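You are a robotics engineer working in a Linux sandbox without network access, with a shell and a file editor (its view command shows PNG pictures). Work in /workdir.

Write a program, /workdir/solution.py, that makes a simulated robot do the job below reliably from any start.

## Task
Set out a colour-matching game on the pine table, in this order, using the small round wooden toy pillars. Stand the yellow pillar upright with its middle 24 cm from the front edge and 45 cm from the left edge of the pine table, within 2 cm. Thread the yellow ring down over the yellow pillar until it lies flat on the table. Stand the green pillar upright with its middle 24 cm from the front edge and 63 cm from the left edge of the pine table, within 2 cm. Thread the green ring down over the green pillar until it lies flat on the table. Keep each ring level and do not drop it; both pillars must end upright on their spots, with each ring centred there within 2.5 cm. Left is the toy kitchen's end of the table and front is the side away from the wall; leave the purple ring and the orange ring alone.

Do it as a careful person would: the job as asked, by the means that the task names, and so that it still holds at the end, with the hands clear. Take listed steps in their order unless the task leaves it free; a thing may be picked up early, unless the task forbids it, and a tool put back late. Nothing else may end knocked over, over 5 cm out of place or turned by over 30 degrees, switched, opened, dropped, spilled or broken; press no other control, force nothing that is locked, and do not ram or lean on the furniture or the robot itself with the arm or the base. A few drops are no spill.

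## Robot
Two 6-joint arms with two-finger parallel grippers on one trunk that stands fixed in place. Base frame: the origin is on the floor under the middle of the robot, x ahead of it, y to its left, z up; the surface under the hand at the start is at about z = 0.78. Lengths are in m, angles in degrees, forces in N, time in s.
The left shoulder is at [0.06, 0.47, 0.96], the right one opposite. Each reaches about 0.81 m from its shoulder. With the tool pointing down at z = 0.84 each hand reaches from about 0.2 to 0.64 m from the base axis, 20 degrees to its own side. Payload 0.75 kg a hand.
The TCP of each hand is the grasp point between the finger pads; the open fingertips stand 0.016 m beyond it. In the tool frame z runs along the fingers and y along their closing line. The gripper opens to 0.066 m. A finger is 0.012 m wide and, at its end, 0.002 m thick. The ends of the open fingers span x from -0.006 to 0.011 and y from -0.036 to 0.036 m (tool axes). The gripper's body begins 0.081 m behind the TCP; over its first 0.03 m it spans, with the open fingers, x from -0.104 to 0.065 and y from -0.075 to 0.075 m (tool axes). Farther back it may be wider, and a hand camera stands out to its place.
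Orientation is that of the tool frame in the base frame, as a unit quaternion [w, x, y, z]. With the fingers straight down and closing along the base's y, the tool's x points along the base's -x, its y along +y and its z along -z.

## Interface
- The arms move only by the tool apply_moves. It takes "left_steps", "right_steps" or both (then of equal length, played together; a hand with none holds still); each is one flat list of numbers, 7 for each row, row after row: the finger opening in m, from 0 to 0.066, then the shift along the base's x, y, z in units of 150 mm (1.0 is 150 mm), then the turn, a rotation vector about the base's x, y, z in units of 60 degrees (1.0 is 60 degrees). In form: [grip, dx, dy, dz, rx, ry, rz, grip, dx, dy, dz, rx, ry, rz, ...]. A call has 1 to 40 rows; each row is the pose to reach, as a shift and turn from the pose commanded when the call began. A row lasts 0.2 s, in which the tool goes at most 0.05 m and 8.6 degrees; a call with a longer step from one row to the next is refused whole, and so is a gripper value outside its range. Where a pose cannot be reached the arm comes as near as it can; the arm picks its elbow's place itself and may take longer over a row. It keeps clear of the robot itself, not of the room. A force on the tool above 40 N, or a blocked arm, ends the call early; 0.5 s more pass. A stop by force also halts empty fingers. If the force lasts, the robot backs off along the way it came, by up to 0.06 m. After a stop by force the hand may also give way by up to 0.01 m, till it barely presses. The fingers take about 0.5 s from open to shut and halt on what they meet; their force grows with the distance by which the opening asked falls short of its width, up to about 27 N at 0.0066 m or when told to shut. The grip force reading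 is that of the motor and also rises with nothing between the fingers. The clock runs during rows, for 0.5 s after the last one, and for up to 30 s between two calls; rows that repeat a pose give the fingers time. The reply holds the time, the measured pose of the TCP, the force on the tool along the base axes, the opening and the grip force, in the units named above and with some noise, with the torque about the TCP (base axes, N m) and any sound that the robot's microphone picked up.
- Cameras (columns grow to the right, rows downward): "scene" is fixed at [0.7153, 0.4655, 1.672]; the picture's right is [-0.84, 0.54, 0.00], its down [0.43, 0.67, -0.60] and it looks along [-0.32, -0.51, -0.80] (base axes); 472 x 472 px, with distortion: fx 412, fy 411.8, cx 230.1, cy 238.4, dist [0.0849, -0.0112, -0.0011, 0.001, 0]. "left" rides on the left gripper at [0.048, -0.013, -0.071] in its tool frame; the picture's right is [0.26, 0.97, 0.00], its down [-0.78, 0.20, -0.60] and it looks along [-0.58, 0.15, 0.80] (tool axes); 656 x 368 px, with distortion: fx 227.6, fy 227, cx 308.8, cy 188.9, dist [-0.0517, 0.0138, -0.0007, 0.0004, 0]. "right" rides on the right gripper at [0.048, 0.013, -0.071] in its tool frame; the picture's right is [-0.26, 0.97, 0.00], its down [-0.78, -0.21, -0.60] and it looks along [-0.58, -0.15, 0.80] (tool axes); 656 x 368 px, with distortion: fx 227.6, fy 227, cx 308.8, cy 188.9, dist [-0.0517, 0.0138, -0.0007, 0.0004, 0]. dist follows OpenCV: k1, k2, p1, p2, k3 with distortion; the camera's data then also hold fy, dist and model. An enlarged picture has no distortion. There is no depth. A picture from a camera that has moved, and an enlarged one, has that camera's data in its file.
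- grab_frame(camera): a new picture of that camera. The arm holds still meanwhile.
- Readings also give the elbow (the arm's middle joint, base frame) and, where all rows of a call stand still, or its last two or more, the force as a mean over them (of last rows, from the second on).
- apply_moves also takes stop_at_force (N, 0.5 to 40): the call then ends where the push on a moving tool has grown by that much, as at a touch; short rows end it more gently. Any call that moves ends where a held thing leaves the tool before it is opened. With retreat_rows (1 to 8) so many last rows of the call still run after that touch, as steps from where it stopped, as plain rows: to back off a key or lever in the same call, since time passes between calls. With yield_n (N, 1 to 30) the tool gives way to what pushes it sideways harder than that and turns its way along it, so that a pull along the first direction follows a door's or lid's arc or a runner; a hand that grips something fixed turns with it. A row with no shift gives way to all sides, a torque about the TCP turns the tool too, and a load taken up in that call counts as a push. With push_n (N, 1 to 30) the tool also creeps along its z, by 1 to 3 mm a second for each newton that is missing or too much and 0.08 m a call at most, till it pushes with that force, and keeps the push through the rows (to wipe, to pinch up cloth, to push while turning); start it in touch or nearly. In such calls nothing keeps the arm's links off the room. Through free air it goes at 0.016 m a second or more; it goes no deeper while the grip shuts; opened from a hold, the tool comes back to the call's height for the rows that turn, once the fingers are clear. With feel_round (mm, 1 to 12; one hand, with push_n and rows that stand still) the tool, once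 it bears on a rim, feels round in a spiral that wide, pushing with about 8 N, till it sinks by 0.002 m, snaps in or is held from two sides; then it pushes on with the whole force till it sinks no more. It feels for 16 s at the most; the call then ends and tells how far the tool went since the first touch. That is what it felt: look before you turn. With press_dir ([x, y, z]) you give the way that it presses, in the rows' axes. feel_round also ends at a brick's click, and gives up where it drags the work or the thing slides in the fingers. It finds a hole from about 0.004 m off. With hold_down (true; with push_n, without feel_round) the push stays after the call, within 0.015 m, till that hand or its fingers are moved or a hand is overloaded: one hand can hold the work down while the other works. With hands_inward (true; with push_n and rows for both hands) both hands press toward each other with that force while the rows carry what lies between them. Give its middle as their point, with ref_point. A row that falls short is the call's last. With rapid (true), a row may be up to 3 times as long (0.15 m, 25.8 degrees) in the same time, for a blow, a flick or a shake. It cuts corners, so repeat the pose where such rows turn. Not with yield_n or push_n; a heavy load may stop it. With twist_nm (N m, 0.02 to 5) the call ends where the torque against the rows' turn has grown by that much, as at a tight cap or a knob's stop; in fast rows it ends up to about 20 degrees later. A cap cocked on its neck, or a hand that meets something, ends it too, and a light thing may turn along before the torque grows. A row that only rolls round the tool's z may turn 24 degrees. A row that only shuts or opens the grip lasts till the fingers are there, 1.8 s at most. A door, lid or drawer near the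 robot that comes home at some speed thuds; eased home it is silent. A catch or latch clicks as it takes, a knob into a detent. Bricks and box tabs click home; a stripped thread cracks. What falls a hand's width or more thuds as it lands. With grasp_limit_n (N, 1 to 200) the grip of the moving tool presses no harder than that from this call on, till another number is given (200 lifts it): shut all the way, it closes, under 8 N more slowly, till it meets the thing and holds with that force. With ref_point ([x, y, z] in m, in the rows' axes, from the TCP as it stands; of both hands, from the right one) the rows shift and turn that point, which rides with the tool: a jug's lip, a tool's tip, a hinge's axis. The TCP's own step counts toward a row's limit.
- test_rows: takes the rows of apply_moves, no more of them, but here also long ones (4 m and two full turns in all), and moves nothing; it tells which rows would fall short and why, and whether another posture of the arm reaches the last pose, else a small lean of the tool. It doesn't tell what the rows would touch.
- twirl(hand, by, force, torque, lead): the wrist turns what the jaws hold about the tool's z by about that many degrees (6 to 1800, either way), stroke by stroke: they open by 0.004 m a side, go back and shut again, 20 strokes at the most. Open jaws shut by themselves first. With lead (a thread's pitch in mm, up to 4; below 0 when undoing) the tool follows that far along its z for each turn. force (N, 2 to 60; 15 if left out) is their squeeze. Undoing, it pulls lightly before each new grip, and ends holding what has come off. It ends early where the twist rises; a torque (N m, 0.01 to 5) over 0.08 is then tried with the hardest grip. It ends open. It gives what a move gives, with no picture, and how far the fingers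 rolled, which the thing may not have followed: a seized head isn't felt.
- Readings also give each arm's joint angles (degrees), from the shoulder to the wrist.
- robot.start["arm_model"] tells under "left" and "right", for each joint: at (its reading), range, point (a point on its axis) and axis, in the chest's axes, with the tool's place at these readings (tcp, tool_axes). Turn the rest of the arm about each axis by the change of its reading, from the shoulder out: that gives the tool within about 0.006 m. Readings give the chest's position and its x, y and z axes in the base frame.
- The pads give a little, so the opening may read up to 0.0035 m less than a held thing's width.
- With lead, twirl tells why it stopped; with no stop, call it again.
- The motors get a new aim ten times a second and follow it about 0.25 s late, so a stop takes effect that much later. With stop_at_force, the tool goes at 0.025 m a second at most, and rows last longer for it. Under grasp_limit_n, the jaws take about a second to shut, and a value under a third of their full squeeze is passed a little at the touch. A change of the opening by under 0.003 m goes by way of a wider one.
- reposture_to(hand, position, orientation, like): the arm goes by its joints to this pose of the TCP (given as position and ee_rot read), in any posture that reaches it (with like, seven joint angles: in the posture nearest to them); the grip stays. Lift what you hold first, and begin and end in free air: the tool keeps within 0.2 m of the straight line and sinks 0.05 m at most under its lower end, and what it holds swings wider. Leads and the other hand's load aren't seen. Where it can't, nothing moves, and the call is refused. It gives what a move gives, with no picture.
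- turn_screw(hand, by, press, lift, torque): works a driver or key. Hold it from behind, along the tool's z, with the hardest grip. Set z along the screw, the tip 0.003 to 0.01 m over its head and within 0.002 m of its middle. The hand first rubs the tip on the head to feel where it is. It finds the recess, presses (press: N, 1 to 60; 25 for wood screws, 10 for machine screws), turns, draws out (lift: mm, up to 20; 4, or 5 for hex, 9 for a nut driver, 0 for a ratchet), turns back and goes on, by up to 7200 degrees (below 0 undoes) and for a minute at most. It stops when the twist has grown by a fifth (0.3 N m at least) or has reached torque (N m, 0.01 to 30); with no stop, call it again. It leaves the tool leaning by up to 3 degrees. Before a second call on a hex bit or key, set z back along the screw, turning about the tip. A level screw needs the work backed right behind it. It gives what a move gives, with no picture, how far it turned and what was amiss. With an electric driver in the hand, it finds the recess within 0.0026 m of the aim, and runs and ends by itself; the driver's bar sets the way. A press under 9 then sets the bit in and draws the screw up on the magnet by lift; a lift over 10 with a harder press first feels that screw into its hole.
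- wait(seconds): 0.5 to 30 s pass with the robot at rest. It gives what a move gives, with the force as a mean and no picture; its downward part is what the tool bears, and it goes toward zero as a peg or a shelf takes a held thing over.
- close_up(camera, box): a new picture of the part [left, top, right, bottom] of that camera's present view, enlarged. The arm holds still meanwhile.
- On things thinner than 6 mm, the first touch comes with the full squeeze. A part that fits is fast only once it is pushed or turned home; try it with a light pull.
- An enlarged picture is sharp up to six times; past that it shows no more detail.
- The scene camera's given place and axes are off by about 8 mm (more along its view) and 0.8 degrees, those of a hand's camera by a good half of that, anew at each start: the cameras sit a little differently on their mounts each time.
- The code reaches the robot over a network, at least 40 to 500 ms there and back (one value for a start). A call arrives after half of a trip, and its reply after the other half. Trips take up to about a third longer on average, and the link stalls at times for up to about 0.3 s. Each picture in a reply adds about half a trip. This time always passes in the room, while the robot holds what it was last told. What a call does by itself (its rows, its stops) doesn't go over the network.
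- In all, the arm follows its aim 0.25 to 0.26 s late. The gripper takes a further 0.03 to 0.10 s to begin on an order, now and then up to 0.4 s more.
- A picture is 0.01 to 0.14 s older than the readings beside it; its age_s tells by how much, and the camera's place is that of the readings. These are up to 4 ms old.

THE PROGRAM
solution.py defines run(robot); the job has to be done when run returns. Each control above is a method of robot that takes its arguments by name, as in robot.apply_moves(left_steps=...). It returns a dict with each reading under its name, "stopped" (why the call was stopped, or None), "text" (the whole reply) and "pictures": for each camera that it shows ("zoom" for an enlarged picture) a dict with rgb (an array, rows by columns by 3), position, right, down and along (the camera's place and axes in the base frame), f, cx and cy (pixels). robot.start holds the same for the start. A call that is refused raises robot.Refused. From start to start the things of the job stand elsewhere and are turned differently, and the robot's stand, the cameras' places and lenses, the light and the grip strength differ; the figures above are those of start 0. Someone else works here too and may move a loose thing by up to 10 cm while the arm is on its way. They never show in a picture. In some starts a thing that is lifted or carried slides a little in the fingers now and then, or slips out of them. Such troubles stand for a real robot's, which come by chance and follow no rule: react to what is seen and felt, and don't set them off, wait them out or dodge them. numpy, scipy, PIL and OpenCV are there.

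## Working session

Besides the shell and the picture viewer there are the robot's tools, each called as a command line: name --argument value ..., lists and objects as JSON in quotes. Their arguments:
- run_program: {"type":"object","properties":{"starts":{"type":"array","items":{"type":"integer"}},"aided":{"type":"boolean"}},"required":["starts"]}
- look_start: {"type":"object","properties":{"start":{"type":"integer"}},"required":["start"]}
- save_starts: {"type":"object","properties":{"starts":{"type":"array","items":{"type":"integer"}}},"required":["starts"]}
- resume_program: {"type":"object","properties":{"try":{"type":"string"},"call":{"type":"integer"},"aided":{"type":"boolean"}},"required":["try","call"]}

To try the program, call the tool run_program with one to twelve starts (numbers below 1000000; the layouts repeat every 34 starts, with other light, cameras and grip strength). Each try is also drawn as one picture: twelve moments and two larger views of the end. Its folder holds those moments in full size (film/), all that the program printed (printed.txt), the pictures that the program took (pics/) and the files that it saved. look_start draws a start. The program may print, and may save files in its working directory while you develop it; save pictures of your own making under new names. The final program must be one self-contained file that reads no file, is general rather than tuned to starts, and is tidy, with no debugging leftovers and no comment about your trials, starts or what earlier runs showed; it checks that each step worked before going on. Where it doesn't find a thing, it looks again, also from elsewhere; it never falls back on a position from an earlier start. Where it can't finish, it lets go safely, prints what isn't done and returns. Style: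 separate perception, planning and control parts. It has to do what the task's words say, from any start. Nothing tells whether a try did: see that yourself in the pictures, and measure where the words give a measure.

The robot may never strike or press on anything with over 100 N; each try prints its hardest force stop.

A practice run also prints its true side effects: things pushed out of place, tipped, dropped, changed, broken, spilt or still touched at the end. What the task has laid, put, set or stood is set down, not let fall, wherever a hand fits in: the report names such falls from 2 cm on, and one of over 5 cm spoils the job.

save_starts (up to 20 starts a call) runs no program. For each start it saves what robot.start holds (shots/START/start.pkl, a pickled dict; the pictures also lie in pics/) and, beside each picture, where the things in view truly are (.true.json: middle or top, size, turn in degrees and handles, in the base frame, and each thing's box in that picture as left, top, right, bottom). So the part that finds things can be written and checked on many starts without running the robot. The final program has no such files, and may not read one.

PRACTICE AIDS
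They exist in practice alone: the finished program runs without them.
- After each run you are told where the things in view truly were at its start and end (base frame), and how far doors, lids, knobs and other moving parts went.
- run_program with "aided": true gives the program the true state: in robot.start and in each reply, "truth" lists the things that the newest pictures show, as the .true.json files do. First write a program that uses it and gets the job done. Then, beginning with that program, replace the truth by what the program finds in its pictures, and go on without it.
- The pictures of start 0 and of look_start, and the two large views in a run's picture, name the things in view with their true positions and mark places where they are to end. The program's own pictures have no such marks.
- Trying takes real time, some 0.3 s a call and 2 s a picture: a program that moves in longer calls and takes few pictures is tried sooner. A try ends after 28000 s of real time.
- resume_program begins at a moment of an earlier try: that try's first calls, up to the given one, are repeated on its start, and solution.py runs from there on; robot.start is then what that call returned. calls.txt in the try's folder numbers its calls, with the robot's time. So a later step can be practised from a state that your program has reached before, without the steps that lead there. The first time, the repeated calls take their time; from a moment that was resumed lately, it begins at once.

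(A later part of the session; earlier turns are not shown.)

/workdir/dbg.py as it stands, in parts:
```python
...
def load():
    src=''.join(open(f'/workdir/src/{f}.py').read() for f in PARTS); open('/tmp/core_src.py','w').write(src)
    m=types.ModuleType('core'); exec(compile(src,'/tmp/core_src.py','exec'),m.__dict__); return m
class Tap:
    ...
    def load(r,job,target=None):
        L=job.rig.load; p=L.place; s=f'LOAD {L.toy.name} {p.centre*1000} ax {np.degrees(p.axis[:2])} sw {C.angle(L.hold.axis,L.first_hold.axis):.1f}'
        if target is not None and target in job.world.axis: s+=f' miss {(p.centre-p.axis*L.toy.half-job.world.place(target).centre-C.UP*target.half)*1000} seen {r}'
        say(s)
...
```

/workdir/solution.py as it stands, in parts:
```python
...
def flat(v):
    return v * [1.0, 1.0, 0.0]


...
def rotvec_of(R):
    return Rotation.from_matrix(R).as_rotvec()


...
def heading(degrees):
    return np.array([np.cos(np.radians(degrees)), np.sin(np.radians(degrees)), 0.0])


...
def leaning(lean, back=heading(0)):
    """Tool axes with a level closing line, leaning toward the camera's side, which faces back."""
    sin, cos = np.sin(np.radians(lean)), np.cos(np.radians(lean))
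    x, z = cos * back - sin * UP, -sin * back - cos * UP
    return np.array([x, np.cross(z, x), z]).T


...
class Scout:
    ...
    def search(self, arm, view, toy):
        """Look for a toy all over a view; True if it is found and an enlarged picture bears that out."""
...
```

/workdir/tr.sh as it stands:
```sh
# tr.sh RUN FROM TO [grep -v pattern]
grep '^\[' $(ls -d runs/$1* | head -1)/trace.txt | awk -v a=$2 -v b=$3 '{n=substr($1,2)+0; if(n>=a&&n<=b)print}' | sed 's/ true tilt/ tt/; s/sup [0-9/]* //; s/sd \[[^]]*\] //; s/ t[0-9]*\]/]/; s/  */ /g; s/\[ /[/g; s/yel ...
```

```bash
cd /workdir; sh tr.sh 047_start13 50 100; echo; sh tr.sh 047_start13 205 236 "   see\|seek\|search\|edge"; python3 - <<'PY'
import pickle,numpy as np,sys
np.set_printoptions(suppress=True,precision=1,linewidth=200)
log,_=pickle.load(open('runs/047_start13/log.pkl','rb'))
for i in list(range(64,82))+list(range(216,224)):
    n,k,r=log[i]
    if 'right_joint angles' in r: print(i,n,r['right_joint angles'],r['right_position'],r['right_elbow'],r['right_contact_force'],r['stopped'], r['text'][-300:].split('\n')[-1][:100] if 0 else '')
print(log[0][2]['arm_model']['right']['range'])
print(log[73][2]['text'])
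PY
```

```text
[50] see ypillar [353.3 175.3 800. ] ax [2.7 57.2] hue 1.00 sh 0.81 d [-0.4 1.8 2.3] err [5. 1. 5.] tt 90
[50] put ypillar
[50] see ypillar [355.5 171.9 797.8] ax [3.4 57.2] hue 1.00 sh 0.81 d [1.5 -0.9 2.9] err [8. -2. 3.] tt 90
[50] put ypillar
[50] REJECTED
[50] see ypillar [352. 166.1 803.2] ax [3.8 57. ] hue 1.00 sh 0.82 d [-2. -6.7 8.3] err [4. -8. 8.] tt 90
[50] edge left [486.9 566.9 279.3 568.9] {'front': 4, 'left': 5} spot [424.7 62.1] 
[50] == move_aside ypillar
[50] == stand_up ypillar
[50] == take ypillar
[51] move l [300. 399.4 1000. ] e [-0.5 0.1 0.6] r 0.2 w 65.7 F [10 -4 4] | r [349. 97.7 870. ] e [1.6 -0.7 0.4] r 0.5 w 54.0 F [-10 -12 4]
[52] see yring [431.9 207. 796.5] ax [-0.9 0.2] hue 1.00 sh 0.72 d [1.6 -4.6 3.5] err [8. -7. 4.] tt 0
[52] see ypillar [351.3 168.1 797.8] ax [4.2 57.1] hue 1.00 sh 0.84 d [-2. -4.5 2.9] err [3. -6. 3.] tt 90
[53] move r [351.2 143.2 824.8] e [0.6 -0.2 1.1] r 0.3 w 54.0 F [-11 -18 4]
[54] see ypillar [351.8 171.2 796. ] ax [3.5 57.2] hue 1.00 sh 0.79 d [-1.4 -1.9 1.1] err [4. -3. 1.] tt 90
[55] move r [353.4 173.1 794.9] e [1. 0.6 -0.1] r 0.5 w 54.0 F [-12 -22 5]
[56] see ypillar [352. 171.7 795.6] ax [3.8 57.2] hue 0.92 sh 0.86 d [-1.4 -1.4 0.7] err [4. -2. 1.] tt 90
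[57] fingers right 0.0289 5.4
[58] fingers right 0.0285 20.1
[59] move r [354.5 174.9 806.1] e [-0.8 -0.6 -3.5] r 0.3 w 28.5 F [6 13 -10]
[60] see ypillar [352.9 171.5 803.6] ax [-4.1 -57.1] hue 0.80 sh 0.78 d [0.8 -0.3 0.3] err [5. -3. 1.] tt 90
[60] LOAD ypillar [352.9 171.5 803.6] ax [-4.1 -57.1] sw 0.4
[62] move r [254. -116. 884.] e [-0.7 0.5 0.3] r 0.2 w 28.5 F [-2 -16 0]
[63] see ypillar [251.6 -114.8 885.4] ax [0.1 -0.4] hue 0.67 sh 0.72 d [0.4 -0.6 -0.7] err [-4. 2. -6.] tt 0
[63] LOAD ypillar [251.6 -114.8 885.4] ax [0.1 -0.4] sw 0.3
[63] == lower
[64] move r [254.5 -116.2 867.8] e [-0.7 0.1 -0.5] r 0.4 w 28.5 F [1 2 6]
[65] see ypillar [252.3 -115.5 868.7] ax [0.3 -0. ] hue 0.66 sh 0.62 d [-0. 0.1 0. ] err [-5. 1. -6.] tt 0
[65] LOAD ypillar [252.3 -115.5 868.7] ax [0.3 -0. ] sw 0.4
[66] move r [254.5 -116.3 851. ] e [-0.2 -0.5 0.1] r 0.5 w 28.5 F [0 3 5]
[67] see ypillar [253. -116.4 852.7] ax [0.5 0.6] hue 0.67 sh 0.65 d [0. -0.2 -0.1] err [-4. 2. -6.] tt 1
[67] LOAD ypillar [253. -116.4 852.7] ax [0.5 0.6] sw 0.1
[68] move r [254.5 -116.1 835.1] e [-0.2 -0.8 -0.5] r 0.4 w 28.5 F [0 1 6]
[69] see ypillar [253.2 -116.4 836.1] ax [0. -0.3] hue 0.71 sh 0.75 d [-0. 0.3 0.1] err [-5. 2. -6.] tt 0
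[69] LOAD ypillar [253.2 -116.4 836.1] ax [0. -0.3] sw 0.6
[70] move r [254.5 -116.4 818.4] e [0.3 1.5 8.3] r 1.0 w 28.5 F [0 0 5]
[71] see ypillar [253.6 -113.9 828.5] ax [-0.4 -1.2] hue 0.63 sh 0.73 d [0.1 0.2 0.1] err [-4. 2. -5.] tt 0
[71] LOAD ypillar [253.6 -113.9 828.5] ax [-0.4 -1.2] sw 1.1
[72] move r [254.4 -116.6 813.2] e [-0.3 1.1 12. ] r 1.0 w 28.5 F [-2 -9 4]
[73] see ypillar [252.7 -114.7 826.7] ax [-0. -1.] hue 0.63 sh 0.71 d [-0. 0. 0.] err [-4. 2. -6.] tt 0
[73] LOAD ypillar [252.7 -114.7 826.7] ax [-0. -1.] sw 1.0
[74] move r [254.4 -116.6 813.2] e [-0.4 0.7 12.1] r 0.9 w 28.5 F [-1 -1 4]
[75] see ypillar [252.5 -115.2 826.9] ax [0. -0.8] hue 0.63 sh 0.72 d [0. 0. 0.] err [-4. 2. -6.] tt 0
[75] LOAD ypillar [252.5 -115.2 826.9] ax [0. -0.8] sw 1.0
[75] SETBACK the ypillar does not come down
[75] == let_go
[76] == lower
[77] move r [254. -116. 813.2] e [-0.4 -0.3 12.1] r 0.8 w 28.5 F [-3 -13 4]
[78] see ypillar [252.6 -115.3 827.1] ax [0.1 -0.7] hue 0.63 sh 0.72 d [-0. -0. -0.] err [-4. 2. -6.] tt 0
[78] LOAD ypillar [252.6 -115.3 827.1] ax [0.1 -0.7] sw 1.0
[79] move r [254. -116. 813.2] e [-0.4 -0.7 13.4] r 0.7 w 28.5 F [-2 -9 4]
[80] see ypillar [252.4 -115.5 828.3] ax [-0.1 -0.5] hue 0.63 sh 0.70 d [0. 0. -0.] err [-5. 3. -6.] tt 0
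[80] LOAD ypillar [252.4 -115.5 828.3] ax [-0.1 -0.5] sw 1.0
[80] SETBACK the ypillar does not come down
[81] move r [252.8 -116.1 882.2] e [0.9 1.8 13.4] r 1.0 w 28.5 F [-1 0 -10]
[82] move r [222.4 -140.5 882.2] e [-1.3 -1.1 11.1] r 0.3 w 28.5 F [3 17 -4]
[82] == lower
[83] move r [222.4 -140.6 877.3] e [-1.1 -1. 10.6] r 0.7 w 28.5 F [-2 -10 3]
[84] see ypillar [219.9 -140.5 889.3] ax [0.4 -0.5] hue 0.60 sh 0.76 d [-0.1 -0.1 -0.1] err [-5. 2. -6.] tt 0
[84] LOAD ypillar [219.9 -140.5 889.3] ax [0.4 -0.5] sw 0.8
[85] move r [222.5 -140.5 871.6] e [-1. -1.1 6.9] r 0.5 w 28.5 F [-2 2 5]
[86] see ypillar [220. -140.8 879.9] ax [0.3 -0.2] hue 0.55 sh 0.74 d [-0. -0. -0.] err [-5. 2. -6.] tt 0
[86] LOAD ypillar [220. -140.8 879.9] ax [0.3 -0.2] sw 0.8
[87] move r [222.5 -140.5 862.2] e [-1.1 -2.2 6.9] r 0.2 w 28.5 F [-1 3 4]
[88] see ypillar [220. -141.7 870.2] ax [0.3 -0.2] hue 0.64 sh 0.73 d [0. 0. -0.] err [-5. 2. -6.] tt 1
[88] LOAD ypillar [220. -141.7 870.2] ax [0.3 -0.2] sw 0.8
[89] move r [222.5 -140.5 852.5] e [-0.3 0.6 7.6] r 0.6 w 28.5 F [-1 -10 4]
[90] see ypillar [220.9 -139.3 861.6] ax [0.2 -0.4] hue 0.64 sh 0.70 d [-0. 0. 0.1] err [-5. 3. -5.] tt 0
[90] LOAD ypillar [220.9 -139.3 861.6] ax [0.2 -0.4] sw 0.7
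[91] move r [222.5 -140.5 843.8] e [-0.6 -1.8 7.1] r 0.4 w 28.5 F [0 2 5]
[92] see ypillar [220.4 -141.5 852.5] ax [0.1 -0.3] hue 0.62 sh 0.71 d [0. 0. -0.1] err [-5. 3. -5.] tt 0
[92] LOAD ypillar [220.4 -141.5 852.5] ax [0.1 -0.3] sw 0.8
[93] move r [222.5 -140.5 834.9] e [-0.7 -0.8 7.4] r 0.2 w 28.5 F [-1 -13 4]
[94] see ypillar [220.6 -140.4 843.9] ax [0. -0.2] hue 0.61 sh 0.69 d [-0. 0. 0.1] err [-5. 3. -6.] tt 1
[94] LOAD ypillar [220.6 -140.4 843.9] ax [0. -0.2] sw 0.8
[95] move r [222.5 -140.5 826.2] e [-0.4 -0.7 8.2] r 0.6 w 28.5 F [-1 2 5]
[96] see ypillar [220.5 -140.1 835.9] ax [0.3 -0.4] hue 0.59 sh 0.65 d [-0. -0. 0.] err [-6. 3. -6.] tt 0
[96] LOAD ypillar [220.5 -140.1 835.9] ax [0.3 -0.4] sw 0.7
[97] move r [222.5 -140.5 818.1] e [-0.6 -0.8 8.1] r 0.4 w 28.5 F [-2 -8 4]
[98] see ypillar [220.5 -140.5 827.9] ax [0. -0.6] hue 0.63 sh 0.74 d [0.1 0.1 0. ] err [-6. 3. -6.] tt 0
[98] LOAD ypillar [220.5 -140.5 827.9] ax [0. -0.6] sw 1.1
[99] move r [222.4 -140.6 813.2] e [-0.8 -0.7 13. ] r 0.7 w 28.5 F [-2 -10 4]
[100] see ypillar [220.2 -140.7 827.8] ax [0.1 -0.4] hue 0.63 sh 0.62 d [0. -0.1 -0.1] err [-5. 2. -5.] tt 0
[100] LOAD ypillar [220.2 -140.7 827.8] ax [0.1 -0.4] sw 0.9
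[100] SETBACK the ypillar does not come down

[205] see ypillar [260. -94. 874.8] ax [4.3 4.5] hue 0.41 sh 0.77 d [0.3 -0.1 0.1] err [-4. -1. 1.] tt 174
[205] LOAD ypillar [260. -94. 874.8] ax [4.3 4.5] sw 0.8
[205] == lower
[206] move r [268.5 -84.1 858.5] e [-11. -12.3 -9.4] r 6.5 w 28.5 F [0 2 6]
[207] see ypillar [258.1 -96.1 849.2] ax [4.5 4.8] hue 0.41 sh 0.73 d [-0.1 0. 0. ] err [-4. -1. 0.] tt 174
[207] LOAD ypillar [258.1 -96.1 849.2] ax [4.5 4.8] sw 0.9
[208] move r [268.6 -84.1 832.9] e [-10.2 -16. -8.5] r 6.8 w 28.5 F [-2 -10 6]
[209] see ypillar [258.8 -99.9 824.5] ax [4. 5.4] hue 0.35 sh 0.83 d [0.1 -0. 0. ] err [-4. -2. 1.] tt 174
[209] LOAD ypillar [258.8 -99.9 824.5] ax [4. 5.4] sw 0.7
[210] move r [268.4 -84. 814.7] e [-10.9 -17.3 8.4] r 7.7 w 28.5 F [-1 -6 4]
[211] see ypillar [258.1 -101.3 823.2] ax [4.8 6. ] hue 0.36 sh 0.74 d [-0. 0. -0.] err [-4. -1. 0.] tt 173
[211] LOAD ypillar [258.1 -101.3 823.2] ax [4.8 6. ] sw 1.1
[212] move r [268.5 -84.1 814.7] e [-13.2 -18.7 9.1] r 8.6 w 28.5 F [0 -6 6]
[213] see ypillar [255.9 -102.4 823.6] ax [5. 7.] hue 0.35 sh 0.77 d [0. 0. 0.] err [-4. -1. 1.] tt 172
[213] LOAD ypillar [255.9 -102.4 823.6] ax [5. 7.] sw 0.9
[213] SETBACK the ypillar does not come down
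[213] == let_go
[214] == lower
[215] move r [255.4 -102.6 814.6] e [-12.6 -24.2 4.9] r 9.8 w 28.5 F [-1 10 0]
[216] MISS ypillar
[216] MISS ypillar
[216] MISS ypillar
[216] MISS ypillar
[216] see ypillar [246. -123.6 821.7] ax [-33.8 8.1] hue 0.66 sh 0.09 d [3. 3. 1.5] err [-1. 1. 3.] tt 171
[216] MISS ypillar
[216] LOAD ypillar [243.3 -126.6 819.6] ax [4.8 8.4] sw 0.9
[217] move r [255.4 -102.6 814.6] e [-12.7 -19.1 10.2] r 8.7 w 28.5 F [-1 -8 6]
[218] MISS ypillar
[218] MISS ypillar
[218] MISS ypillar
[218] MISS ypillar
[218] see ypillar [257.9 -122. 828.5] ax [-29.1 8.6] hue 0.70 sh 0.18 d [15. -0.7 2.7] err [11. -2. 4.] tt 172
[218] see ypillar [249.1 -124.5 812.7] ax [-0.4 9.4] hue 0.58 sh 0.06 d [5.9 -3.1 2.7] err [2. -5. -12.] tt 172
[218] LOAD ypillar [243.2 -121.4 825.2] ax [5.1 7.1] sw 0.9
[219] move r [255.4 -102.6 814.6] e [-11.6 -17.5 13.6] r 8.5 w 28.5 F [-2 -3 6]
[220] MISS ypillar
[220] MISS ypillar
[220] MISS ypillar
[220] MISS ypillar
[220] see ypillar [239.2 -120.5 827.7] ax [-20.2 5.5] hue 0.61 sh 0.18 d [-4.8 -0.7 -1.2] err [-9. -1. -0.] tt 172
[220] MISS ypillar
[220] LOAD ypillar [244.1 -119.9 828.3] ax [4.9 7. ] sw 0.9
[220] SETBACK the ypillar does not come down
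[221] move r [242.6 -120. 883.8] e [-15.2 -4.6 21.3] r 8.1 w 28.5 F [1 3 -10]
[221] SETBACK a move was refused (row 1 steps farther than a row can; nothing moved)
[221] SETBACK a move was refused (row 1 steps farther than a row can; nothing moved)
[221] SETBACK a move was refused (row 1 steps farther than a row can; nothing moved)
[221] == release
[221] put ypillar
[222] fingers right 0.0536 0.2
[223] move r [227.5 -124.3 905.7] e [-12.7 -6.3 8.2] r 8.4 w 53.6 F [1 1 -9]
[224] move r [214.8 -130.6 914. ] e [-12. -4.5 11. ] r 7.9 w 53.6 F [3 2 -9]
[225] move l [296.5 400.1 999.7] e [0. 0. 0.1] r 0.0 w 65.7 F [1 -1 0] | r [202.7 -135.1 925. ] e [-11.7 -2.1 15.3] r 6.9 w 53.6 F [1 -1 -6]
[225] == survey
[226] move l [321.8 358.7 1082.7] e [1.9 -0.1 -1.3] r 0.2 w 65.7 F [-6 3 -6] | r [318.8 -110.3 1088.6] e [5.8 22.4 13.3] r 5.4 w 66.1 F [-14 -20 -16]
[228] see yring [428.6 209.6 791.4] ax [1.4 -0.2] hue 1.00 sh 0.40 d [-0.1 -1.4 -1.6] err [5. -4. -2.] tt 0
[228] see gpillar [317. -2.1 812.4] ax [-0.4 -0.1] hue 1.00 sh 0.83 d [-0. 2.5 2.4] err [3. 1. 2.] tt 0
[228] see gring [296.2 -188.2 789.3] ax [0.7 2.2] hue 1.00 sh 0.53 d [0.5 1.9 -3.7] err [2. 1. -4.] tt 0
[228] see gpillar [316.8 -4. 809. ] ax [0.2 0.3] hue 1.00 sh 0.96 d [-0.2 0.7 -1. ] err [3. -1. -1.] tt 0
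[229] MISS ypillar
[230] see ypillar [623.3 464. 800.5] ax [0.5 57.2] hue 0.76 sh 0.39 d [-3. -2.1 6.6] err [309. 467. -9.] tt 0
[231] move l [281.4 422.8 1075.3] e [43.2 -64. 7.4] r 10.1 w 65.7 F [8 -3 4] | r [279.5 -154.2 1081.7] e [54.6 81.9 31.8] r 9.2 w 66.1 F [-6 -10 -21]
[233] see yring [429.4 210.5 790.5] ax [1.1 -0. ] hue 1.00 sh 0.39 d [0.7 -0.6 -2.5] err [5. -3. -3.] tt 0
[233] see gpillar [316.6 -1.7 812.7] ax [-0.1 0.1] hue 1.00 sh 0.83 d [-0.4 2.7 2.7] err [3. 1. 3.] tt 0
[233] see yring [426.1 204.6 794.8] ax [0.4 3.7] hue 1.00 sh 0.35 d [-2.6 -6.6 1.8] err [2. -9. 2.] tt 0
[233] see gring [296.4 -189.7 790.4] ax [1.1 2.4] hue 1.00 sh 0.46 d [0.4 0.2 -2.6] err [2. -1. -3.] tt 0
[233] see gpillar [317.4 -3.8 809.4] ax [0.6 0.5] hue 1.00 sh 0.94 d [0.2 0.3 -0.6] err [3. -1. -1.] tt 0
[234] MISS ypillar
[234] SETBACK a move was refused (row 1 steps farther than a row can; nothing moved)
[234] == let_go
[235] SETBACK a move was refused (row 1 steps farther than a row can; nothing moved)
[235] == survey
[235] SETBACK a move was refused (row 1 steps farther than a row can; nothing moved)
[235] == let_go
[236] SETBACK a move was refused (row 1 steps farther than a row can; nothing moved)
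[236] == survey
[236] SETBACK a move was refused (row 1 steps farther than a row can; nothing moved)
[236] == let_go
64 apply_moves [79.7, 34.4, 0.0, 86.0, -34.3, 89.1, -44.6] [0.2414, -0.0994, 0.8782] [0.0992, -0.255, 1.1741] [0.6, 2.5, 5.5] None 
66 apply_moves [79.7, 36.1, 0.0, 86.5, -34.3, 87.4, -43.7] [0.2418, -0.1, 0.862] [0.1, -0.2489, 1.1672] [0.0, 3.0, 5.2] None 
68 apply_moves [79.7, 37.8, 0.0, 87.0, -34.5, 85.5, -41.8] [0.2416, -0.1, 0.8453] [0.1021, -0.2429, 1.1599] [0.3, 0.6, 5.5] None 
70 apply_moves [79.7, 38.7, 0.0, 86.9, -34.5, 84.3, -41.0] [0.242, -0.098, 0.8376] [0.1022, -0.2399, 1.157] [-0.5, -0.1, 5.3] None 
72 apply_moves [79.7, 38.8, 0.0, 86.9, -34.2, 84.3, -41.2] [0.2414, -0.0986, 0.8361] [0.1019, -0.239, 1.1559] [-1.7, -9.1, 3.8] None 
74 apply_moves [79.7, 38.9, 0.0, 86.9, -34.2, 84.4, -41.4] [0.2413, -0.099, 0.8361] [0.1019, -0.239, 1.1559] [-0.8, -1.2, 3.5] None 
76 wait [79.7, 38.9, 0.0, 87.0, -34.2, 84.4, -41.4] [0.2413, -0.099, 0.8359] [0.1019, -0.239, 1.1559] [-1.2, -2.2, 3.8] None 
77 apply_moves [79.7, 38.9, 0.0, 86.9, -34.2, 84.6, -41.3] [0.2409, -0.0993, 0.8361] [0.1019, -0.239, 1.1559] [-2.8, -12.6, 4.4] None 
79 apply_moves [79.7, 38.9, 0.0, 86.8, -34.2, 85.0, -41.3] [0.241, -0.0997, 0.8373] [0.1019, -0.239, 1.1559] [-2.0, -9.1, 3.8] None 
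81 apply_moves [79.6, 31.8, 0.0, 84.2, -33.9, 92.2, -46.5] [0.2415, -0.0977, 0.9067] [0.0981, -0.2651, 1.1839] [-0.9, -0.1, -9.6] None 
217 apply_moves [88.3, 24.6, 0.0, 119.7, -64.8, 56.2, 126.4] [0.2212, -0.1128, 0.8328] [0.0648, -0.2912, 1.208] [-1.1, -8.1, 6.1] None 
219 apply_moves [88.2, 24.4, 0.0, 119.3, -64.7, 56.5, 126.0] [0.2223, -0.1112, 0.8362] [0.0662, -0.292, 1.2091] [-1.8, -2.7, 6.1] None 
221 apply_moves [88.7, 12.5, 0.0, 115.0, -50.9, 64.9, 102.3] [0.2086, -0.1142, 0.9155] [0.063, -0.3469, 1.2401] [0.7, 2.6, -9.9] None 
222 apply_moves [88.7, 12.4, 0.0, 114.9, -50.9, 64.9, 102.2] [0.2087, -0.114, 0.9162] [0.063, -0.3469, 1.2401] [1.0, 0.9, -10.3] None 
223 apply_moves [88.8, 11.7, 0.0, 111.9, -44.2, 69.4, 91.0] [0.1977, -0.1194, 0.9253] [0.063, -0.351, 1.2421] [1.0, 0.7, -9.3] None 
[[-175.0, 175.0], [-104.0, 70.0], [0.0, 0.0], [2.0, 178.0], [-175.0, 175.0], [-105.0, 126.0], [-175.0, 175.0]]
1.97 times; it has an f, cx and cy of its own
```

```bash
cd /workdir; cat > x.py <<'PY'
def run(robot):
    for rows in ([0,0,0,-0.1,0,0,0],[0,0,0,-0.3,0,0,0],[0,-0.2,0,0,0,0,0],[0,0.2,0,-0.1,0,0,0],[0,0,0.2,-0.1,0,0,0],[0,0,-0.2,-0.1,0,0,0]):
        r=robot.test_rows(right_steps=rows); print(rows[1:4],r['text'][:330].replace('\n',' '))
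    print(robot.start['right_ee_rot'],robot.start['right_position'],robot.start['left_position'])
PY
cp x.py solution.py; head -c 600 runs/047_start13/calls.txt; sed -n 72,76p runs/047_start13/calls.txt | cut -c1-150
```

```text
1 1.0 s reposture_to
2 1.9 s reposture_to
3 5.5 s apply_moves
4 5.6 s close_up
5 6.1 s close_up
6 6.4 s grab_frame
7 6.6 s grab_frame
8 7.5 s close_up
9 8.4 s close_up
10 8.9 s close_up
11 11.8 s apply_moves
12 12.0 s grab_frame
13 12.2 s grab_frame
14 13.0 s close_up
15 15.9 s apply_moves
16 16.1 s grab_frame
17 16.3 s grab_frame
18 22.3 s apply_moves
19 22.4 s grab_frame
20 24.6 s apply_moves
21 24.8 s close_up
22 27.1 s apply_moves
23 27.3 s close_up
24 29.1 s apply_moves
25 30.7 s apply_moves
26 30.9 s close_up
27 33.8 s apply_moves
28 35.2 s apply_moves
29 37.2 s apply_moves
30 37.4 s clo72 131.2 s apply_moves
73 131.4 s close_up
74 133.6 s apply_moves
75 133.8 s close_up
76 135.1 s wait
```

resume_program --try "047_start13" --call 74 --aided true

```text
start 13: the program ran to its end; ended at 135 s after 6 calls; force stops 0; side effects: toy pillar is still touched; picture: runs/048_start13/film.png
truly, at the start (base frame, m): toy pillar middle [0.295, 0.106, 0.81], turned 116.0 degrees; pine table top [0.42, -0.245, 0.78], turned -90.0 degrees; stacking ring middle [0.424, 0.214, 0.793], turned -99.0 degrees; toy pillar middle [0.314, -0.003, 0.81], turned 157.0 degrees; stacking ring middle [0.294, -0.189, 0.793], turned 152.0 degrees; letter block X middle [0.397, -0.35, 0.799], turned -90.0 degrees; letter block V middle [0.467, -0.333, 0.799], turned -90.0 degrees; board book middle [0.557, -0.3, 0.788], turned -90.0 degrees; letter block W middle [0.297, -0.43, 0.799], turned -90.0 degrees; letter block Y middle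 [0.417, -0.43, 0.799], turned -90.0 degrees; letter block I middle [0.729, -0.105, 0.803], turned -92.0 degrees; letter block E middle [0.729, -0.047, 0.803], turned -95.0 degrees; letter block M middle [0.729, -0.159, 0.803], turned -90.0 degrees; letter block A middle [0.729, 0.014, 0.803], turned -87.0 degrees; letter block R middle [0.729, -0.218, 0.803], turned -96.0 degrees
truly, at the end (base frame, m): toy pillar middle [0.257, -0.117, 0.833], turned 164.0 degrees; pine table top [0.42, -0.245, 0.78], turned -90.0 degrees; stacking ring middle [0.424, 0.214, 0.793], turned -99.0 degrees; toy pillar middle [0.314, -0.003, 0.81], turned 157.0 degrees; stacking ring middle [0.294, -0.189, 0.793], turned 152.0 degrees; letter block X middle [0.397, -0.35, 0.799], turned -90.0 degrees; letter block V middle [0.467, -0.333, 0.799], turned -90.0 degrees; letter block W middle [0.297, -0.43, 0.799], turned -90.0 degrees; letter block Y middle [0.417, -0.43, 0.799], turned -90.0 degrees; board book middle [0.557, -0.3, 0.788], turned -90.0 degrees; toy car middle [0.629, 0.46, 0.802], turned -60.0 degrees
[0, 0, -0.1] right hand would fall short: row 1 (row 1: the arm would meet the robot's body; short by 0.014 m and 0.0 degrees; no clear posture reaches the last pose from here; it does with the tool turned by [2.0, 13.0, -7.0] degrees about the base axes)
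[0, 0, -0.3] right hand would fall short: row 1 (row 1: the arm would meet the robot's body; short by 0.044 m and 0.0 degrees; no clear posture reaches the last pose from here; it does with the tool turned by [5.0, 26.0, -14.0] degrees about the base axes)
[-0.2, 0, 0] every row is in reach
[0.2, 0, -0.1] right hand would fall short: row 1 (row 1: the arm would meet the robot's body; short by 0.032 m and 0.0 degrees; no clear posture reaches the last pose from here; it does with the tool turned by [2.0, 13.0, -7.0] degrees about the base axes)
[0, 0.2, -0.1] right hand would fall short: row 1 (row 1: the arm would meet the robot's body; short by 0.032 m and 0.0 degrees; no clear posture reaches the last pose from here; it does with the tool turned by [2.0, 13.0, -7.0] degrees about the base axes)
[0, -0.2, -0.1] right hand would fall short: row 1 (row 1: the arm would meet the robot's body; short by 0.032 m and 0.0 degrees; no clear posture reaches the last pose from here; it does with the tool turned by [2.0, 13.0, -7.0] degrees about the base axes)
[0.145, 0.854, -0.364, 0.341] [0.2413, -0.099, 0.836] [0.2923, 0.3981, 1.0171]
```

```bash
cd /workdir; cat > x.py <<'PY'
import sys; sys.path.insert(0,'/workdir')
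import dbg,numpy as np,re
def run(robot):
    C=dbg.load(); s=robot.start
    p0=np.array(s['right_position']); R0=C.Rotation.from_quat(np.roll(s['right_ee_rot'],-1)).as_matrix()
    for lean,back in ((0,180),(25,180),(45,180),(45,135),(45,225),(-45,-45),(-45,0),(-45,45)):
        out=[]
        for wy in (-.25,-.15,-.08,0,.06):
            R=C.leaning(lean,C.heading(back))
            def row(wx):
                tcp=np.array([wx,wy,0])+.2*C.flat(R[:,2])+[0,0,.82]
                return [0.05,*((tcp-p0)/.15),*(np.degrees(C.rotvec_of(R@R0.T))/60)]
            xs=np.arange(.30,0.019,-.01)
            t=robot.test_rows(right_steps=[float(v) for x in xs for v in row(x)])['text']
            m=re.search(r'row (\d+): ([^;]*);',t)
            out.append(f"{xs[int(m[1])-1]:.2f}{'B' if 'body' in m[2] else m[2][:14]}" if m else 'ok')
        print(lean,back,out)
PY
cp x.py solution.py
```

```text
(no output)
```

resume_program --try "047_start13" --call 53 --aided true

```text
start 13: the program ran to its end; ended at 105 s after 40 calls; force stops 0; side effects: toy pillar tipped; picture: runs/049_start13/film.png
truly, at the start (base frame, m): toy pillar middle [0.295, 0.106, 0.81], turned 116.0 degrees; pine table top [0.42, -0.245, 0.78], turned -90.0 degrees; stacking ring middle [0.424, 0.214, 0.793], turned -99.0 degrees; toy pillar middle [0.314, -0.003, 0.81], turned 157.0 degrees; stacking ring middle [0.294, -0.189, 0.793], turned 152.0 degrees; letter block X middle [0.397, -0.35, 0.799], turned -90.0 degrees; letter block V middle [0.467, -0.333, 0.799], turned -90.0 degrees; board book middle [0.557, -0.3, 0.788], turned -90.0 degrees; letter block W middle [0.297, -0.43, 0.799], turned -90.0 degrees; letter block Y middle [0.417, -0.43, 0.799],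 turned -90.0 degrees; letter block I middle [0.729, -0.105, 0.803], turned -92.0 degrees; letter block E middle [0.729, -0.047, 0.803], turned -95.0 degrees; letter block M middle [0.729, -0.159, 0.803], turned -90.0 degrees; letter block A middle [0.729, 0.014, 0.803], turned -87.0 degrees; letter block R middle [0.729, -0.218, 0.803], turned -96.0 degrees
truly, at the end (base frame, m): toy pillar middle [0.348, 0.174, 0.795], turned 178.0 degrees; pine table top [0.42, -0.245, 0.78], turned -90.0 degrees; stacking ring middle [0.424, 0.214, 0.793], turned -99.0 degrees; toy pillar middle [0.314, -0.003, 0.81], turned 157.0 degrees; stacking ring middle [0.294, -0.189, 0.793], turned 152.0 degrees; toy van middle [0.691, 0.341, 0.802], turned -110.0 degrees; letter block A middle [0.729, 0.014, 0.803], turned -87.0 degrees; toy car middle [0.629, 0.46, 0.802], turned -60.0 degrees; letter block E middle [0.729, -0.047, 0.803], turned -95.0 degrees
0 180 ['0.18B', '0.18B', '0.18B', '0.18B', '0.18B']
25 180 ['0.10B', '0.10B', '0.10B', '0.10B', '0.10B']
45 180 ['0.06B', '0.06B', '0.06B', '0.06B', '0.06B']
45 135 ["0.30the arm can't ", '0.12B', '0.12B', '0.12B', '0.12B']
45 225 ['0.27joint 4, 6 at ', '0.13B', '0.13B', '0.13B', '0.13B']
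-45 -45 ['0.20B', '0.20B', '0.20B', '0.20B', '0.20B']
-45 0 ['0.19B', '0.19B', '0.19B', '0.19B', '0.19B']
-45 45 ['0.26joint 6 at its', '0.20B', '0.20B', '0.20B', '0.20B']
```

```bash
cd /workdir; cp good_044.py solution.py; cat src/p1_perception.py
```

```text
# ---------------------------------------------------------------------------------------------
# Perception
# ---------------------------------------------------------------------------------------------

DBG = {}
NEAR = 0.015  # how far from its known place a toy is sought first
TABLE_BEVEL = 0.004  # the table's lit top ends this far inside its edge

Sighting = namedtuple("Sighting", "centre axis covariance hue sharp")


def sight_lines(points, eye):
    """Points along the way from each of the points toward the eye."""
    steps = np.r_[0.001, np.arange(0.002, 0.13, 0.003)]
    return points[:, None] + unit(eye - points)[:, None] * steps[:, None]


class Fingers(namedtuple("Fingers", "width")):
    """Two wedge-shaped fingers, described from the middle of their tips."""

    TIP_HALF, TIP_THICK = 0.005, 0.0016
    FRONT, BACK, INNER, OUTER = 0.348, 0.193, 0.096, 0.453  # slopes of the four faces

    def hides(self, pose, points, eye, margin):
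        x, y, z = np.moveaxis((sight_lines(points, eye) - pose.p) @ pose.R, -1, 0)
        y = np.abs(y) - self.width / 2
        return ((z < margin) & (x > -self.TIP_HALF + self.FRONT * z - margin)
                & (x < self.TIP_HALF - self.BACK * z + margin) & (y > -self.INNER * z - margin)
                & (y < self.TIP_THICK - self.OUTER * z + margin)).any(1)

    def edges(self):
        """Points on the edges of both fingertips, and the edges' directions there."""
        points, along = [], []
        for side in (1, -1):
            front = np.array([-self.TIP_HALF, side * self.width / 2, 0])
            back = front + [2 * self.TIP_HALF, side * self.TIP_THICK, 0]
            for start, run in ((front, np.array([2 * self.TIP_HALF, 0, 0])),
                               (front, 0.025 * np.array([-self.FRONT, side * self.INNER, -1])),
                               (back, 0.025 * np.array([self.BACK, side * self.OUTER, -1]))):
                points.append(start + np.linspace(0.1, 0.9, 12)[:, None] * run)
                along.append(np.tile(unit(run), (12, 1)))
        return np.concatenate(points), np.concatenate(along)

    def hull(self):
        """Points on the fingers and on the underside of the hand's body."""
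        points = [[x, side * (self.width / 2 + y), -h]
                  for h in np.arange(0, 0.08, 0.012) for side in (1, -1)
                  for x in (-self.TIP_HALF - self.FRONT * h, 0, self.TIP_HALF + self.BACK * h)
                  for y in (self.INNER * h, self.TIP_THICK + self.OUTER * h)]
        for xs, half, h in (((-0.02, 0.035), 0.075, 0.091), ((0.035, 0.068), 0.03, 0.084),
                            ((0.035, 0.068), 0.03, 0.12), ((-0.108, -0.03), 0.025, 0.111)):
            points += [[x, y, -h] for x in np.linspace(*xs, 4) for y in np.linspace(-half, half, 7)]
        return np.array(points)


class Toy:
    """A round wooden toy: a pillar with bevelled ends, or a chamfered ring with a countersunk hole."""

    BEVEL, CHAMFER, COUNTERSINK = 0.001, 0.008, 0.004
    HUES = {"yellow": (38.0, 72.0, 6.0), "green": (80.0, 165.0, 30.0)}  # from, to, full contrast

    def __init__(self, colour, kind, radius, height):
        self.name = f"{colour} {kind}"
        self.colour, self.is_ring = colour, kind == "ring"
        self.radius, self.half = radius, height / 2
        circles = [(radius - self.BEVEL / 2, self.half - self.BEVEL / 2)]
        if self.is_ring:
            circles = [(radius, self.half - self.CHAMFER), (radius - self.CHAMFER, self.half),
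                       (BORE + self.COUNTERSINK, self.half), (BORE, self.half - self.COUNTERSINK)]
        self.circles = [(r, side * z) for r, z in circles for side in (1, -1)]

    def resting_height(self, axis):
        return self.half if abs(axis[2]) > 0.7 else self.radius

    def hides(self, place, points, eye, margin=-1e-4):
        """Which of the points this toy, grown by the margin, hides from the eye."""
        d = sight_lines(points, eye) - place.centre
        z = d @ place.axis
        r = norm(d - z[..., None] * place.axis)
        depth = self.half - np.abs(z)
        inside = (depth > -margin) & (r < self.radius + margin)
        inside &= r < self.radius + margin + depth - (self.CHAMFER if self.is_ring else self.BEVEL)
        if self.is_ring:
            inside &= r > BORE - margin + np.maximum(0, self.COUNTERSINK - depth)
        return inside.any(1)

    def edges(self, place, eye):
        """Points on the edges that the eye sees, and the edges' directions there."""
        centre, axis = place
        to_eye = eye - centre - axis * ((eye - centre) @ axis)
        a = unit(to_eye + 1e-9)
        b = np.cross(axis, a)
        phi = np.linspace(0, 2 * np.pi, 48 if self.is_ring else 72, endpoint=False)[:, None]
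        radial, tangent = np.cos(phi) * a + np.sin(phi) * b, np.cos(phi) * b - np.sin(phi) * a
        circles, facing = self.circles, np.copysign(1, (eye - centre) @ axis)
        if not self.is_ring:  # the far end's bevel is out of sight
            circles = [circles[int(facing < 0)], (self.radius, facing * (self.BEVEL - self.half))]
        points = [centre + r * radial + z * axis for r, z in circles]
        along = [tangent] * len(points)
        if not self.is_ring and norm(to_eye) > 1.2 * self.radius:
            cos = self.radius / norm(to_eye)
            heights = np.linspace(-0.94, 0.94, 20)[:, None] * self.half
            for sin in (np.sqrt(1 - cos ** 2), -np.sqrt(1 - cos ** 2)):
                points.append(centre + self.radius * (cos * a + sin * b) + heights * axis)
                along.append(np.tile(axis, (len(heights), 1)))
        points, along = np.concatenate(points), np.concatenate(along)
        seen = ~self.hides(place, points, eye)
        return points[seen], along[seen]

    def outline(self, centres, axis, eye):
        """For each centre, points round the toy's silhouette and their outward directions."""
        sight = unit(centres - eye)[:, None]
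        across = unit(np.cross(axis, sight))
        away = np.cross(across, axis)
        phi = np.radians(np.arange(11.25, 360, 22.5))
        level = np.sign(np.cos(phi))
        if not self.is_ring:
            phi = np.r_[phi, np.radians([90] * 4 + [270] * 4)]
            level = np.r_[level, [-0.6, -0.2, 0.2, 0.6] * 2]
        radial = np.cos(phi)[:, None] * away + np.sin(phi)[:, None] * across
        rise = (-np.sign(sight @ axis) * level)[..., None] * axis
        rim = self.radius * radial + self.circles[0][1] * rise
        outward = unit(np.cross(np.cross(axis, radial), centres[:, None] + rim - eye))
        outward *= np.sign((outward * rim).sum(-1, keepdims=True))
        if self.is_ring:
            chamfer = self.CHAMFER * (rise - radial)
            rim += chamfer * ((chamfer * outward).sum(-1, keepdims=True) > 0)
        return centres[:, None] + rim, outward


class View:
    """One picture, with the lens and the pose of the camera that took it."""

    def __init__(self, picture, pose):
        self.pose = pose
        self.rgb = cv2.GaussianBlur(picture["rgb"].astype(np.float32), (0, 0), 0.8)
        self.focal = np.array([picture["f"], picture.get("fy", picture["f"])], float)
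        self.middle = np.array([picture["cx"], picture["cy"]], float)
        self.dist = np.array(picture.get("dist", np.zeros(5)), float)

    def project(self, points):
        d = (points - self.pose.p) @ self.pose.R
        x, y = (d[..., i] / np.maximum(d[..., 2], 1e-3) for i in (0, 1))
        k1, k2, p1, p2, _ = self.dist
        r2 = np.minimum(x * x + y * y, 5)
        k = 1 + k1 * r2 + k2 * r2 * r2
        return self.middle + self.focal * np.stack(
            [x * k + 2 * p1 * x * y + p2 * (r2 + 2 * x * x),
             y * k + 2 * p2 * x * y + p1 * (r2 + 2 * y * y)], -1)

    def shows(self, pixels):
        return ((pixels > 2) & (pixels < np.array(self.rgb.shape[1::-1]) - 3)).all(-1)

    def colours(self, pixels):
        count = pixels.size // 2
        block = np.resize(pixels.astype(np.float32), (count // 1000 + 1, 1000, 2))
        found = cv2.remap(self.rgb, block, None, cv2.INTER_LINEAR, borderMode=cv2.BORDER_REPLICATE)
        return found.reshape(-1, 3)[:count].reshape(*pixels.shape[:-1], 3)

    def normals(self, points, along):
        t = unit(self.project(points + 1e-4 * along) - self.project(points))
        return np.c_[-t[:, 1], t[:, 0]]

    def pixel_size(self, point):
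        return (point - self.pose.p) @ self.pose.R[:, 2] / self.focal[0]


def pose_of(picture):
    return Pose(np.array(picture["position"]),
                nearest_rotation([picture["right"], picture["down"], picture["along"]]))


def hue_of(rgb):
    r, g, b = np.moveaxis(rgb, -1, 0)
    return np.degrees(np.arctan2(np.sqrt(3) * (g - b), 2 * r - g - b))


def is_robot(rgb):
    """The robot is dark and without colour."""
    return (np.ptp(rgb, axis=-1) < 0.3 * rgb.max(-1) + 10) & (rgb.max(-1) < 120)


def woodiness(rgb):
    """High on the pine, lit or shaded, and low on the floor, the robot and most other things."""
    r, g, b = np.moveaxis(rgb, -1, 0)
    return (np.minimum(g, 2 * r - g) - b) / (rgb.max(-1) + 10)


def outline_scores(view, toy, centres, axis, covers, least):
    """For each centre, the share of the toy's outline that has its hue inside and another outside.

    covers are the (thing, place)s in the way; an outline of which less than the share least is in
    sight scores less.
    """
    (low, high, contrast), gap = Toy.HUES[toy.colour], 0.003
    points, outward = toy.outline(centres, axis, view.pose.p)
    inward = 0 if toy.is_ring else 0.12 * (centres[:, None] - points)  # away from a pillar's corners
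    pixels = [view.project(points - gap * outward + inward), view.project(points + gap * outward)]
    inner, outer = (view.colours(p) for p in pixels)
    usable = view.shows(pixels[0]) & view.shows(pixels[1]) & ~is_robot(inner) & ~is_robot(outer)
    for other, place in covers:
        usable &= ~other.hides(place, points[len(points) // 2], view.pose.p, gap)
    hue = hue_of(inner)
    step = hue - hue_of(outer)
    step = np.where(step < -25, -step, step)
    match = (hue > low) & (hue < high) & (np.ptp(inner, axis=-1) > 20)
    return (np.clip(step / contrast, 0, 1) * match * usable).mean(1) / np.maximum(usable.mean(1), least)


def level_grid(span, pitch):
    ticks = np.arange(-span, span + 1e-6, pitch)
    return np.stack(np.meshgrid(ticks, ticks, [0.0]), -1).reshape(-1, 3)


def likely_places(view, toy, grid, axis, covers, least):
    """The places that the toy's outline fits best among a grid of centres, each with its score."""
    scores = np.concatenate([outline_scores(view, toy, part, axis, covers, least)
                             for part in np.array_split(grid, len(grid) // 5000 + 1)])
    found = []
    while len(found) < 8 and scores.max() > 0.45:
        near = norm(grid - grid[scores.argmax()])
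        best = (near < 0.008) & (scores > scores.max() - 0.03)
        found.append((scores.max(), Place(grid[best].mean(0), axis)))
        scores[near < 0.03] = 0
    return found


def find_edges(view, pixels, normals, reach):
    """The offset along each normal to the colour edge near by, its strength, and the colours passed."""
    offsets = np.arange(-reach - 1.5, reach + 1.51, 0.5)
    scan = pixels[:, None] + normals[:, None] * offsets[:, None]
    colours = view.colours(scan)
    slope, offsets = norm(colours[:, 4:] - colours[:, :-4]), offsets[3:-3]
    before, at, after = slope[:, :-2], slope[:, 1:-1], slope[:, 2:]
    peaks = at * (at >= before) * (at >= after)
    pick = np.arange(len(scan)), (peaks * np.exp(-0.8 * (offsets / reach) ** 2)).argmax(1)
    bend = np.minimum(before[pick] - 2 * at[pick] + after[pick], -1e-3)
    offset = offsets[pick[1]] + 0.25 * np.clip((before[pick] - after[pick]) / bend, -1, 1)
    return offset, peaks[pick] * view.shows(scan).all(1), colours


def fit_rigid(view, points, pivot, normals, targets, weights, scale, prior):
    """Robust least squares for the shift and the turn about the pivot that put points on edges.

    prior is (stiffness, offset): the step is also drawn toward cancelling that offset.
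    Returns the step, its information matrix and the points' remaining errors in pixels.
    """
    stiffness, offset = prior
    step = np.zeros(6)
    for _ in range(4):
        arms = (points - pivot) @ turn(step[3:]).T
        moved = pivot + step[:3] + arms
        pixels = view.project(moved)
        errors = ((pixels - targets) * normals).sum(1)
        slopes = np.stack([((view.project(moved + d) - pixels) * normals).sum(1)
                           for d in 1e-5 * np.eye(3)], 1) / 1e-5
        jacobian = np.c_[slopes, np.cross(arms, slopes)]
        weighted = jacobian.T * weights / (1 + (errors / scale) ** 2)
        information = weighted @ jacobian + stiffness
        step -= np.linalg.solve(information, weighted @ errors + stiffness @ (step + offset))
    return step, information, errors


def visible_edges(view, toy, place, covers):
    points, along = toy.edges(place, view.pose.p)
    for other, at in covers:
        free = ~other.hides(at, points, view.pose.p, 0.0015)
        points, along = points[free], along[free]
    return points, along


def best_shift(view, points, along, shifts, gap):
    """The shift that lays the points best on edges in the picture, whatever their colours."""
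    pixels = view.project(points + shifts[:, None])
    across = max(1, gap / view.pixel_size(points.mean(0))) * view.normals(points, along)
    step = norm(view.colours(pixels + across) - view.colours(pixels - across))
    return shifts[(step / (step + 40) * view.shows(pixels)).sum(1).argmax()]


def fit_toy(view, toy, guess, covers, least, loose):
    """Refine a toy's place on its edges. A loose toy may be far from its guessed tilt and height."""
    centre, axis = guess
    size = view.pixel_size(centre)
    tilt, rise = (0.3, 0.02) if loose else (0.06, 0.008)
    for grade in (7, 6, 5) * loose + (4, 4, 3, 2, 1.5, 1.5):
        reach = round(grade * max(1, 0.0006 / size))
        points, along = visible_edges(view, toy, Place(centre, axis), covers)
        if len(points) < 16:
            return None
        pixels, normals = view.project(points), view.normals(points, along)
        offsets, strength, colours = find_edges(view, pixels, normals, reach)
        weights = np.minimum(strength / 30, 1) ** 2 * (strength > 5) * ~is_robot(colours).any(1)
        strayed = np.r_[centre - guess.centre, np.cross(guess.axis, axis)]
        stiffness = np.diag(1 / np.array([0.05, 0.05, rise, tilt, tilt, tilt]) ** 2)
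        stiffness[3:, 3:] += 1e7 * np.outer(axis, axis)  # a spin about the axis means nothing
        problem = centre, normals, pixels + normals * offsets[:, None], weights, reach / 4, (stiffness, strayed)
        step, information, errors = fit_rigid(view, points, *problem)
        centre, axis = centre + step[:3], turn(step[3:]) @ axis
    support = ((np.abs(errors) < max(0.8, 0.0006 / size)) & (weights > 0)).sum()
    if support < max(70 if toy.is_ring else 16, 0.62 * (weights > 0).sum()):
        return None
    low, high, _ = Toy.HUES[toy.colour]
    if not low - 15 < np.median(hue_of(view.colours(view.project(0.8 * points + 0.2 * centre)))) < high - 6:
        return None
    to_place = np.eye(6)
    to_place[3:, 3:] = np.cross(np.eye(3), axis).T
    noise = max(0.3, 0.0001 / size) ** 2 * support / 6
    # Blur and facets make a toy look a little wider or slimmer, and with that nearer or farther.
    radial = unit(np.cross(axis, np.cross(points - centre, axis)))
    doubt = 0.00012 if toy.is_ring else 0.0003
    swell = 10 * (fit_rigid(view, points + 0.1 * doubt * radial, *problem)[0] - step)
    covariance = to_place @ (noise * np.linalg.inv(information) + np.outer(swell, swell)) @ to_place.T
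    covariance += np.diag([0.0002] * 3 + [0.003] * 3) ** 2
    hue = outline_scores(view, toy, centre[None], axis, covers, least)[0]
    sharp = ((np.abs(errors) < max(0.6, 0.0003 / size)) & (weights > 0.1)).mean()
    DBG[tuple(centre)] = (support, (weights > 0).sum(), len(points))
    return Sighting(centre, axis, covariance, hue, sharp)


def quality(sighting):
    return sighting.hue + 2 * sighting.sharp


def is_sure(sighting):
    """Whether a sighting is good enough to overrule what was known of a toy's place."""
    return sighting.sharp > 0.85 or (sighting.sharp > 0.45 and sighting.hue + sighting.sharp > 1.2)


def find_toy(view, toy, guess, span, covers, loose=False):
    """The toy as seen within the span of its guessed place, or None.

    Sharp edges will do as well as its hue, which glare and shade can wash out.
    """
    grid = guess.centre + level_grid(span, 0.003)
    places = [place for _, place in likely_places(view, toy, grid, guess.axis, covers, 0.25)]
    points, along = visible_edges(view, toy, guess, covers)
    if len(points) >= 16 and view.shows(view.project(points)).mean() > 0.5:
        shift = best_shift(view, points, along, level_grid(span, 0.001), 0.0007)
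        places += [guess, guess._replace(centre=guess.centre + shift)]
    fits = filter(None, [fit_toy(view, toy, place, covers, 0.25, loose) for place in places])
    return max((fit for fit in fits if (fit.hue > 0.55 or fit.sharp > 0.5)
                and norm(fit.centre - guess.centre) < 1.5 * NEAR), key=quality, default=None)


def seek_toy(view, toy, axes, has_room, covers_at):
    """The sightings of a toy all over a view that are worth a closer look, the best first.

    The toy must be in plain sight, have one of the axes, and stand where has_room(centres) allows.
    """
    (low, high, _), candidates = Toy.HUES[toy.colour], []
    probes = (UP * toy.half + np.outer([1, -1], heading(0)) * (BORE + toy.radius) / 2) * toy.is_ring
    for axis in axes:
        grid = (flat(view.pose.p) + heading(0) * 0.1 + UP * (TABLE_Z + toy.resting_height(axis))
                + level_grid(0.36, 0.003))
        pixels = view.project(grid + probes[:, None])
        hue, from_above = hue_of(view.colours(pixels)), unit(view.pose.p - grid)[:, 2] > 0.6
        grid = grid[from_above & has_room(grid) & ((hue > low) & (hue < high) & view.shows(pixels)).any(0)]
        candidates += likely_places(view, toy, grid, axis, (), 0.75) if len(grid) else []
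    places = [place for _, place in sorted(candidates, key=lambda candidate: -candidate[0])[:8]]
    fits = filter(None, [fit_toy(view, toy, place, covers_at(place), 0.75, False) for place in places])
    return sorted((fit for fit in fits if (fit.hue > 0.8 or is_sure(fit)) and has_room(fit.centre)),
                  key=quality, reverse=True)


def find_table_edge(view, origin, outward, is_clear):
    """Two points on the table's edge that runs near the origin, or None.

    Scan lines cross the expected edge; each gives the innermost place where the pine ends,
    and the straight line that most of these places share is the edge.
    """
    along = np.cross(UP, outward)
    spots, depths = np.arange(-0.45, 0.45, 0.006), np.arange(-0.16, 0.20, 0.001)
    grid = origin + spots[:, None, None] * along + depths[:, None] * outward
    pixels = view.project(grid)
    colours = view.colours(pixels)
    sharp, broad = (np.roll(colours, -n, 1) - np.roll(colours, n, 1) for n in (2, 6))
    step = norm(sharp - broad / 3)
    wood = cv2.blur(woodiness(colours), (7, 1))
    inner, outer = cv2.dilate(wood, np.ones((1, 80)), anchor=(79, 0)), np.roll(wood, -6, 1)
    usable = cv2.erode((view.shows(pixels) & is_clear(grid)).astype(np.uint8), np.ones((1, 19))) > 0
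    ends = usable & (inner > 0.3) & (outer < np.minimum(inner - 0.12, 0.38))
    pine_beyond = np.cumsum(((wood > 0.45) & usable)[:, ::-1], 1)[:, ::-1]
    ends &= np.roll(pine_beyond, -6, 1) < 8
    ends &= (step > 14) & (step >= cv2.dilate(step, np.ones((1, 13))))
    ends[:, :22] = ends[:, -10:] = False
    lines = ends.any(1)
    s, d = spots[lines], depths[ends.argmax(1)[lines]]
    best = np.zeros(len(s), bool)
    for slope in np.arange(-0.15, 0.151, 0.01) if len(s) else ():
        together = np.abs(np.subtract.outer(d - slope * s, d - slope * s)) < 0.002
        best = max(best, together[together.sum(1).argmax()], key=np.sum)
    if best.sum() < 15:
        return None
    line, ends = np.polyfit(s[best], d[best], 1), np.percentile(s[best], [10, 90])
    return origin + ends[:, None] * along + (np.polyval(line, ends)[:, None] + TABLE_BEVEL) * outward


def fit_camera_mount(view, width):
    """The camera's true pose in the tool's frame, from a view of the fingertips, or None."""
    points, along = Fingers(width).edges()
    points = points + TIP
    normals = view.normals(points, along)
    ticks = np.arange(-0.016, 0.0161, 0.001)
    shifts = np.stack(np.meshgrid(ticks, ticks, ticks[::3]), -1).reshape(-1, 3) @ view.pose.R.T
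    shift, R = best_shift(view, points, along, shifts, 0.0007), np.eye(3)
    stiffness = np.diag([1e2] * 3 + [4e4] * 3)
    for reach in (14, 8, 4, 3):
        moved = TIP + shift + (points - TIP) @ R.T
        pixels = view.project(moved)
        offsets, strength, _ = find_edges(view, pixels, normals, reach)
        step, _, errors = fit_rigid(view, moved, TIP + shift, normals,
                                    pixels + normals * offsets[:, None], strength > 25,
                                    reach / 3, (stiffness, np.r_[shift, rotvec_of(R)]))
        shift, R = shift + step[:3], turn(step[3:]) @ R
    if ((np.abs(errors) < 1) & (strength > 25)).reshape(2, -1).sum(1).min() < 16:
        return None
    return Pose(TIP + R.T @ (view.pose.p - TIP - shift), R.T @ view.pose.R)
```

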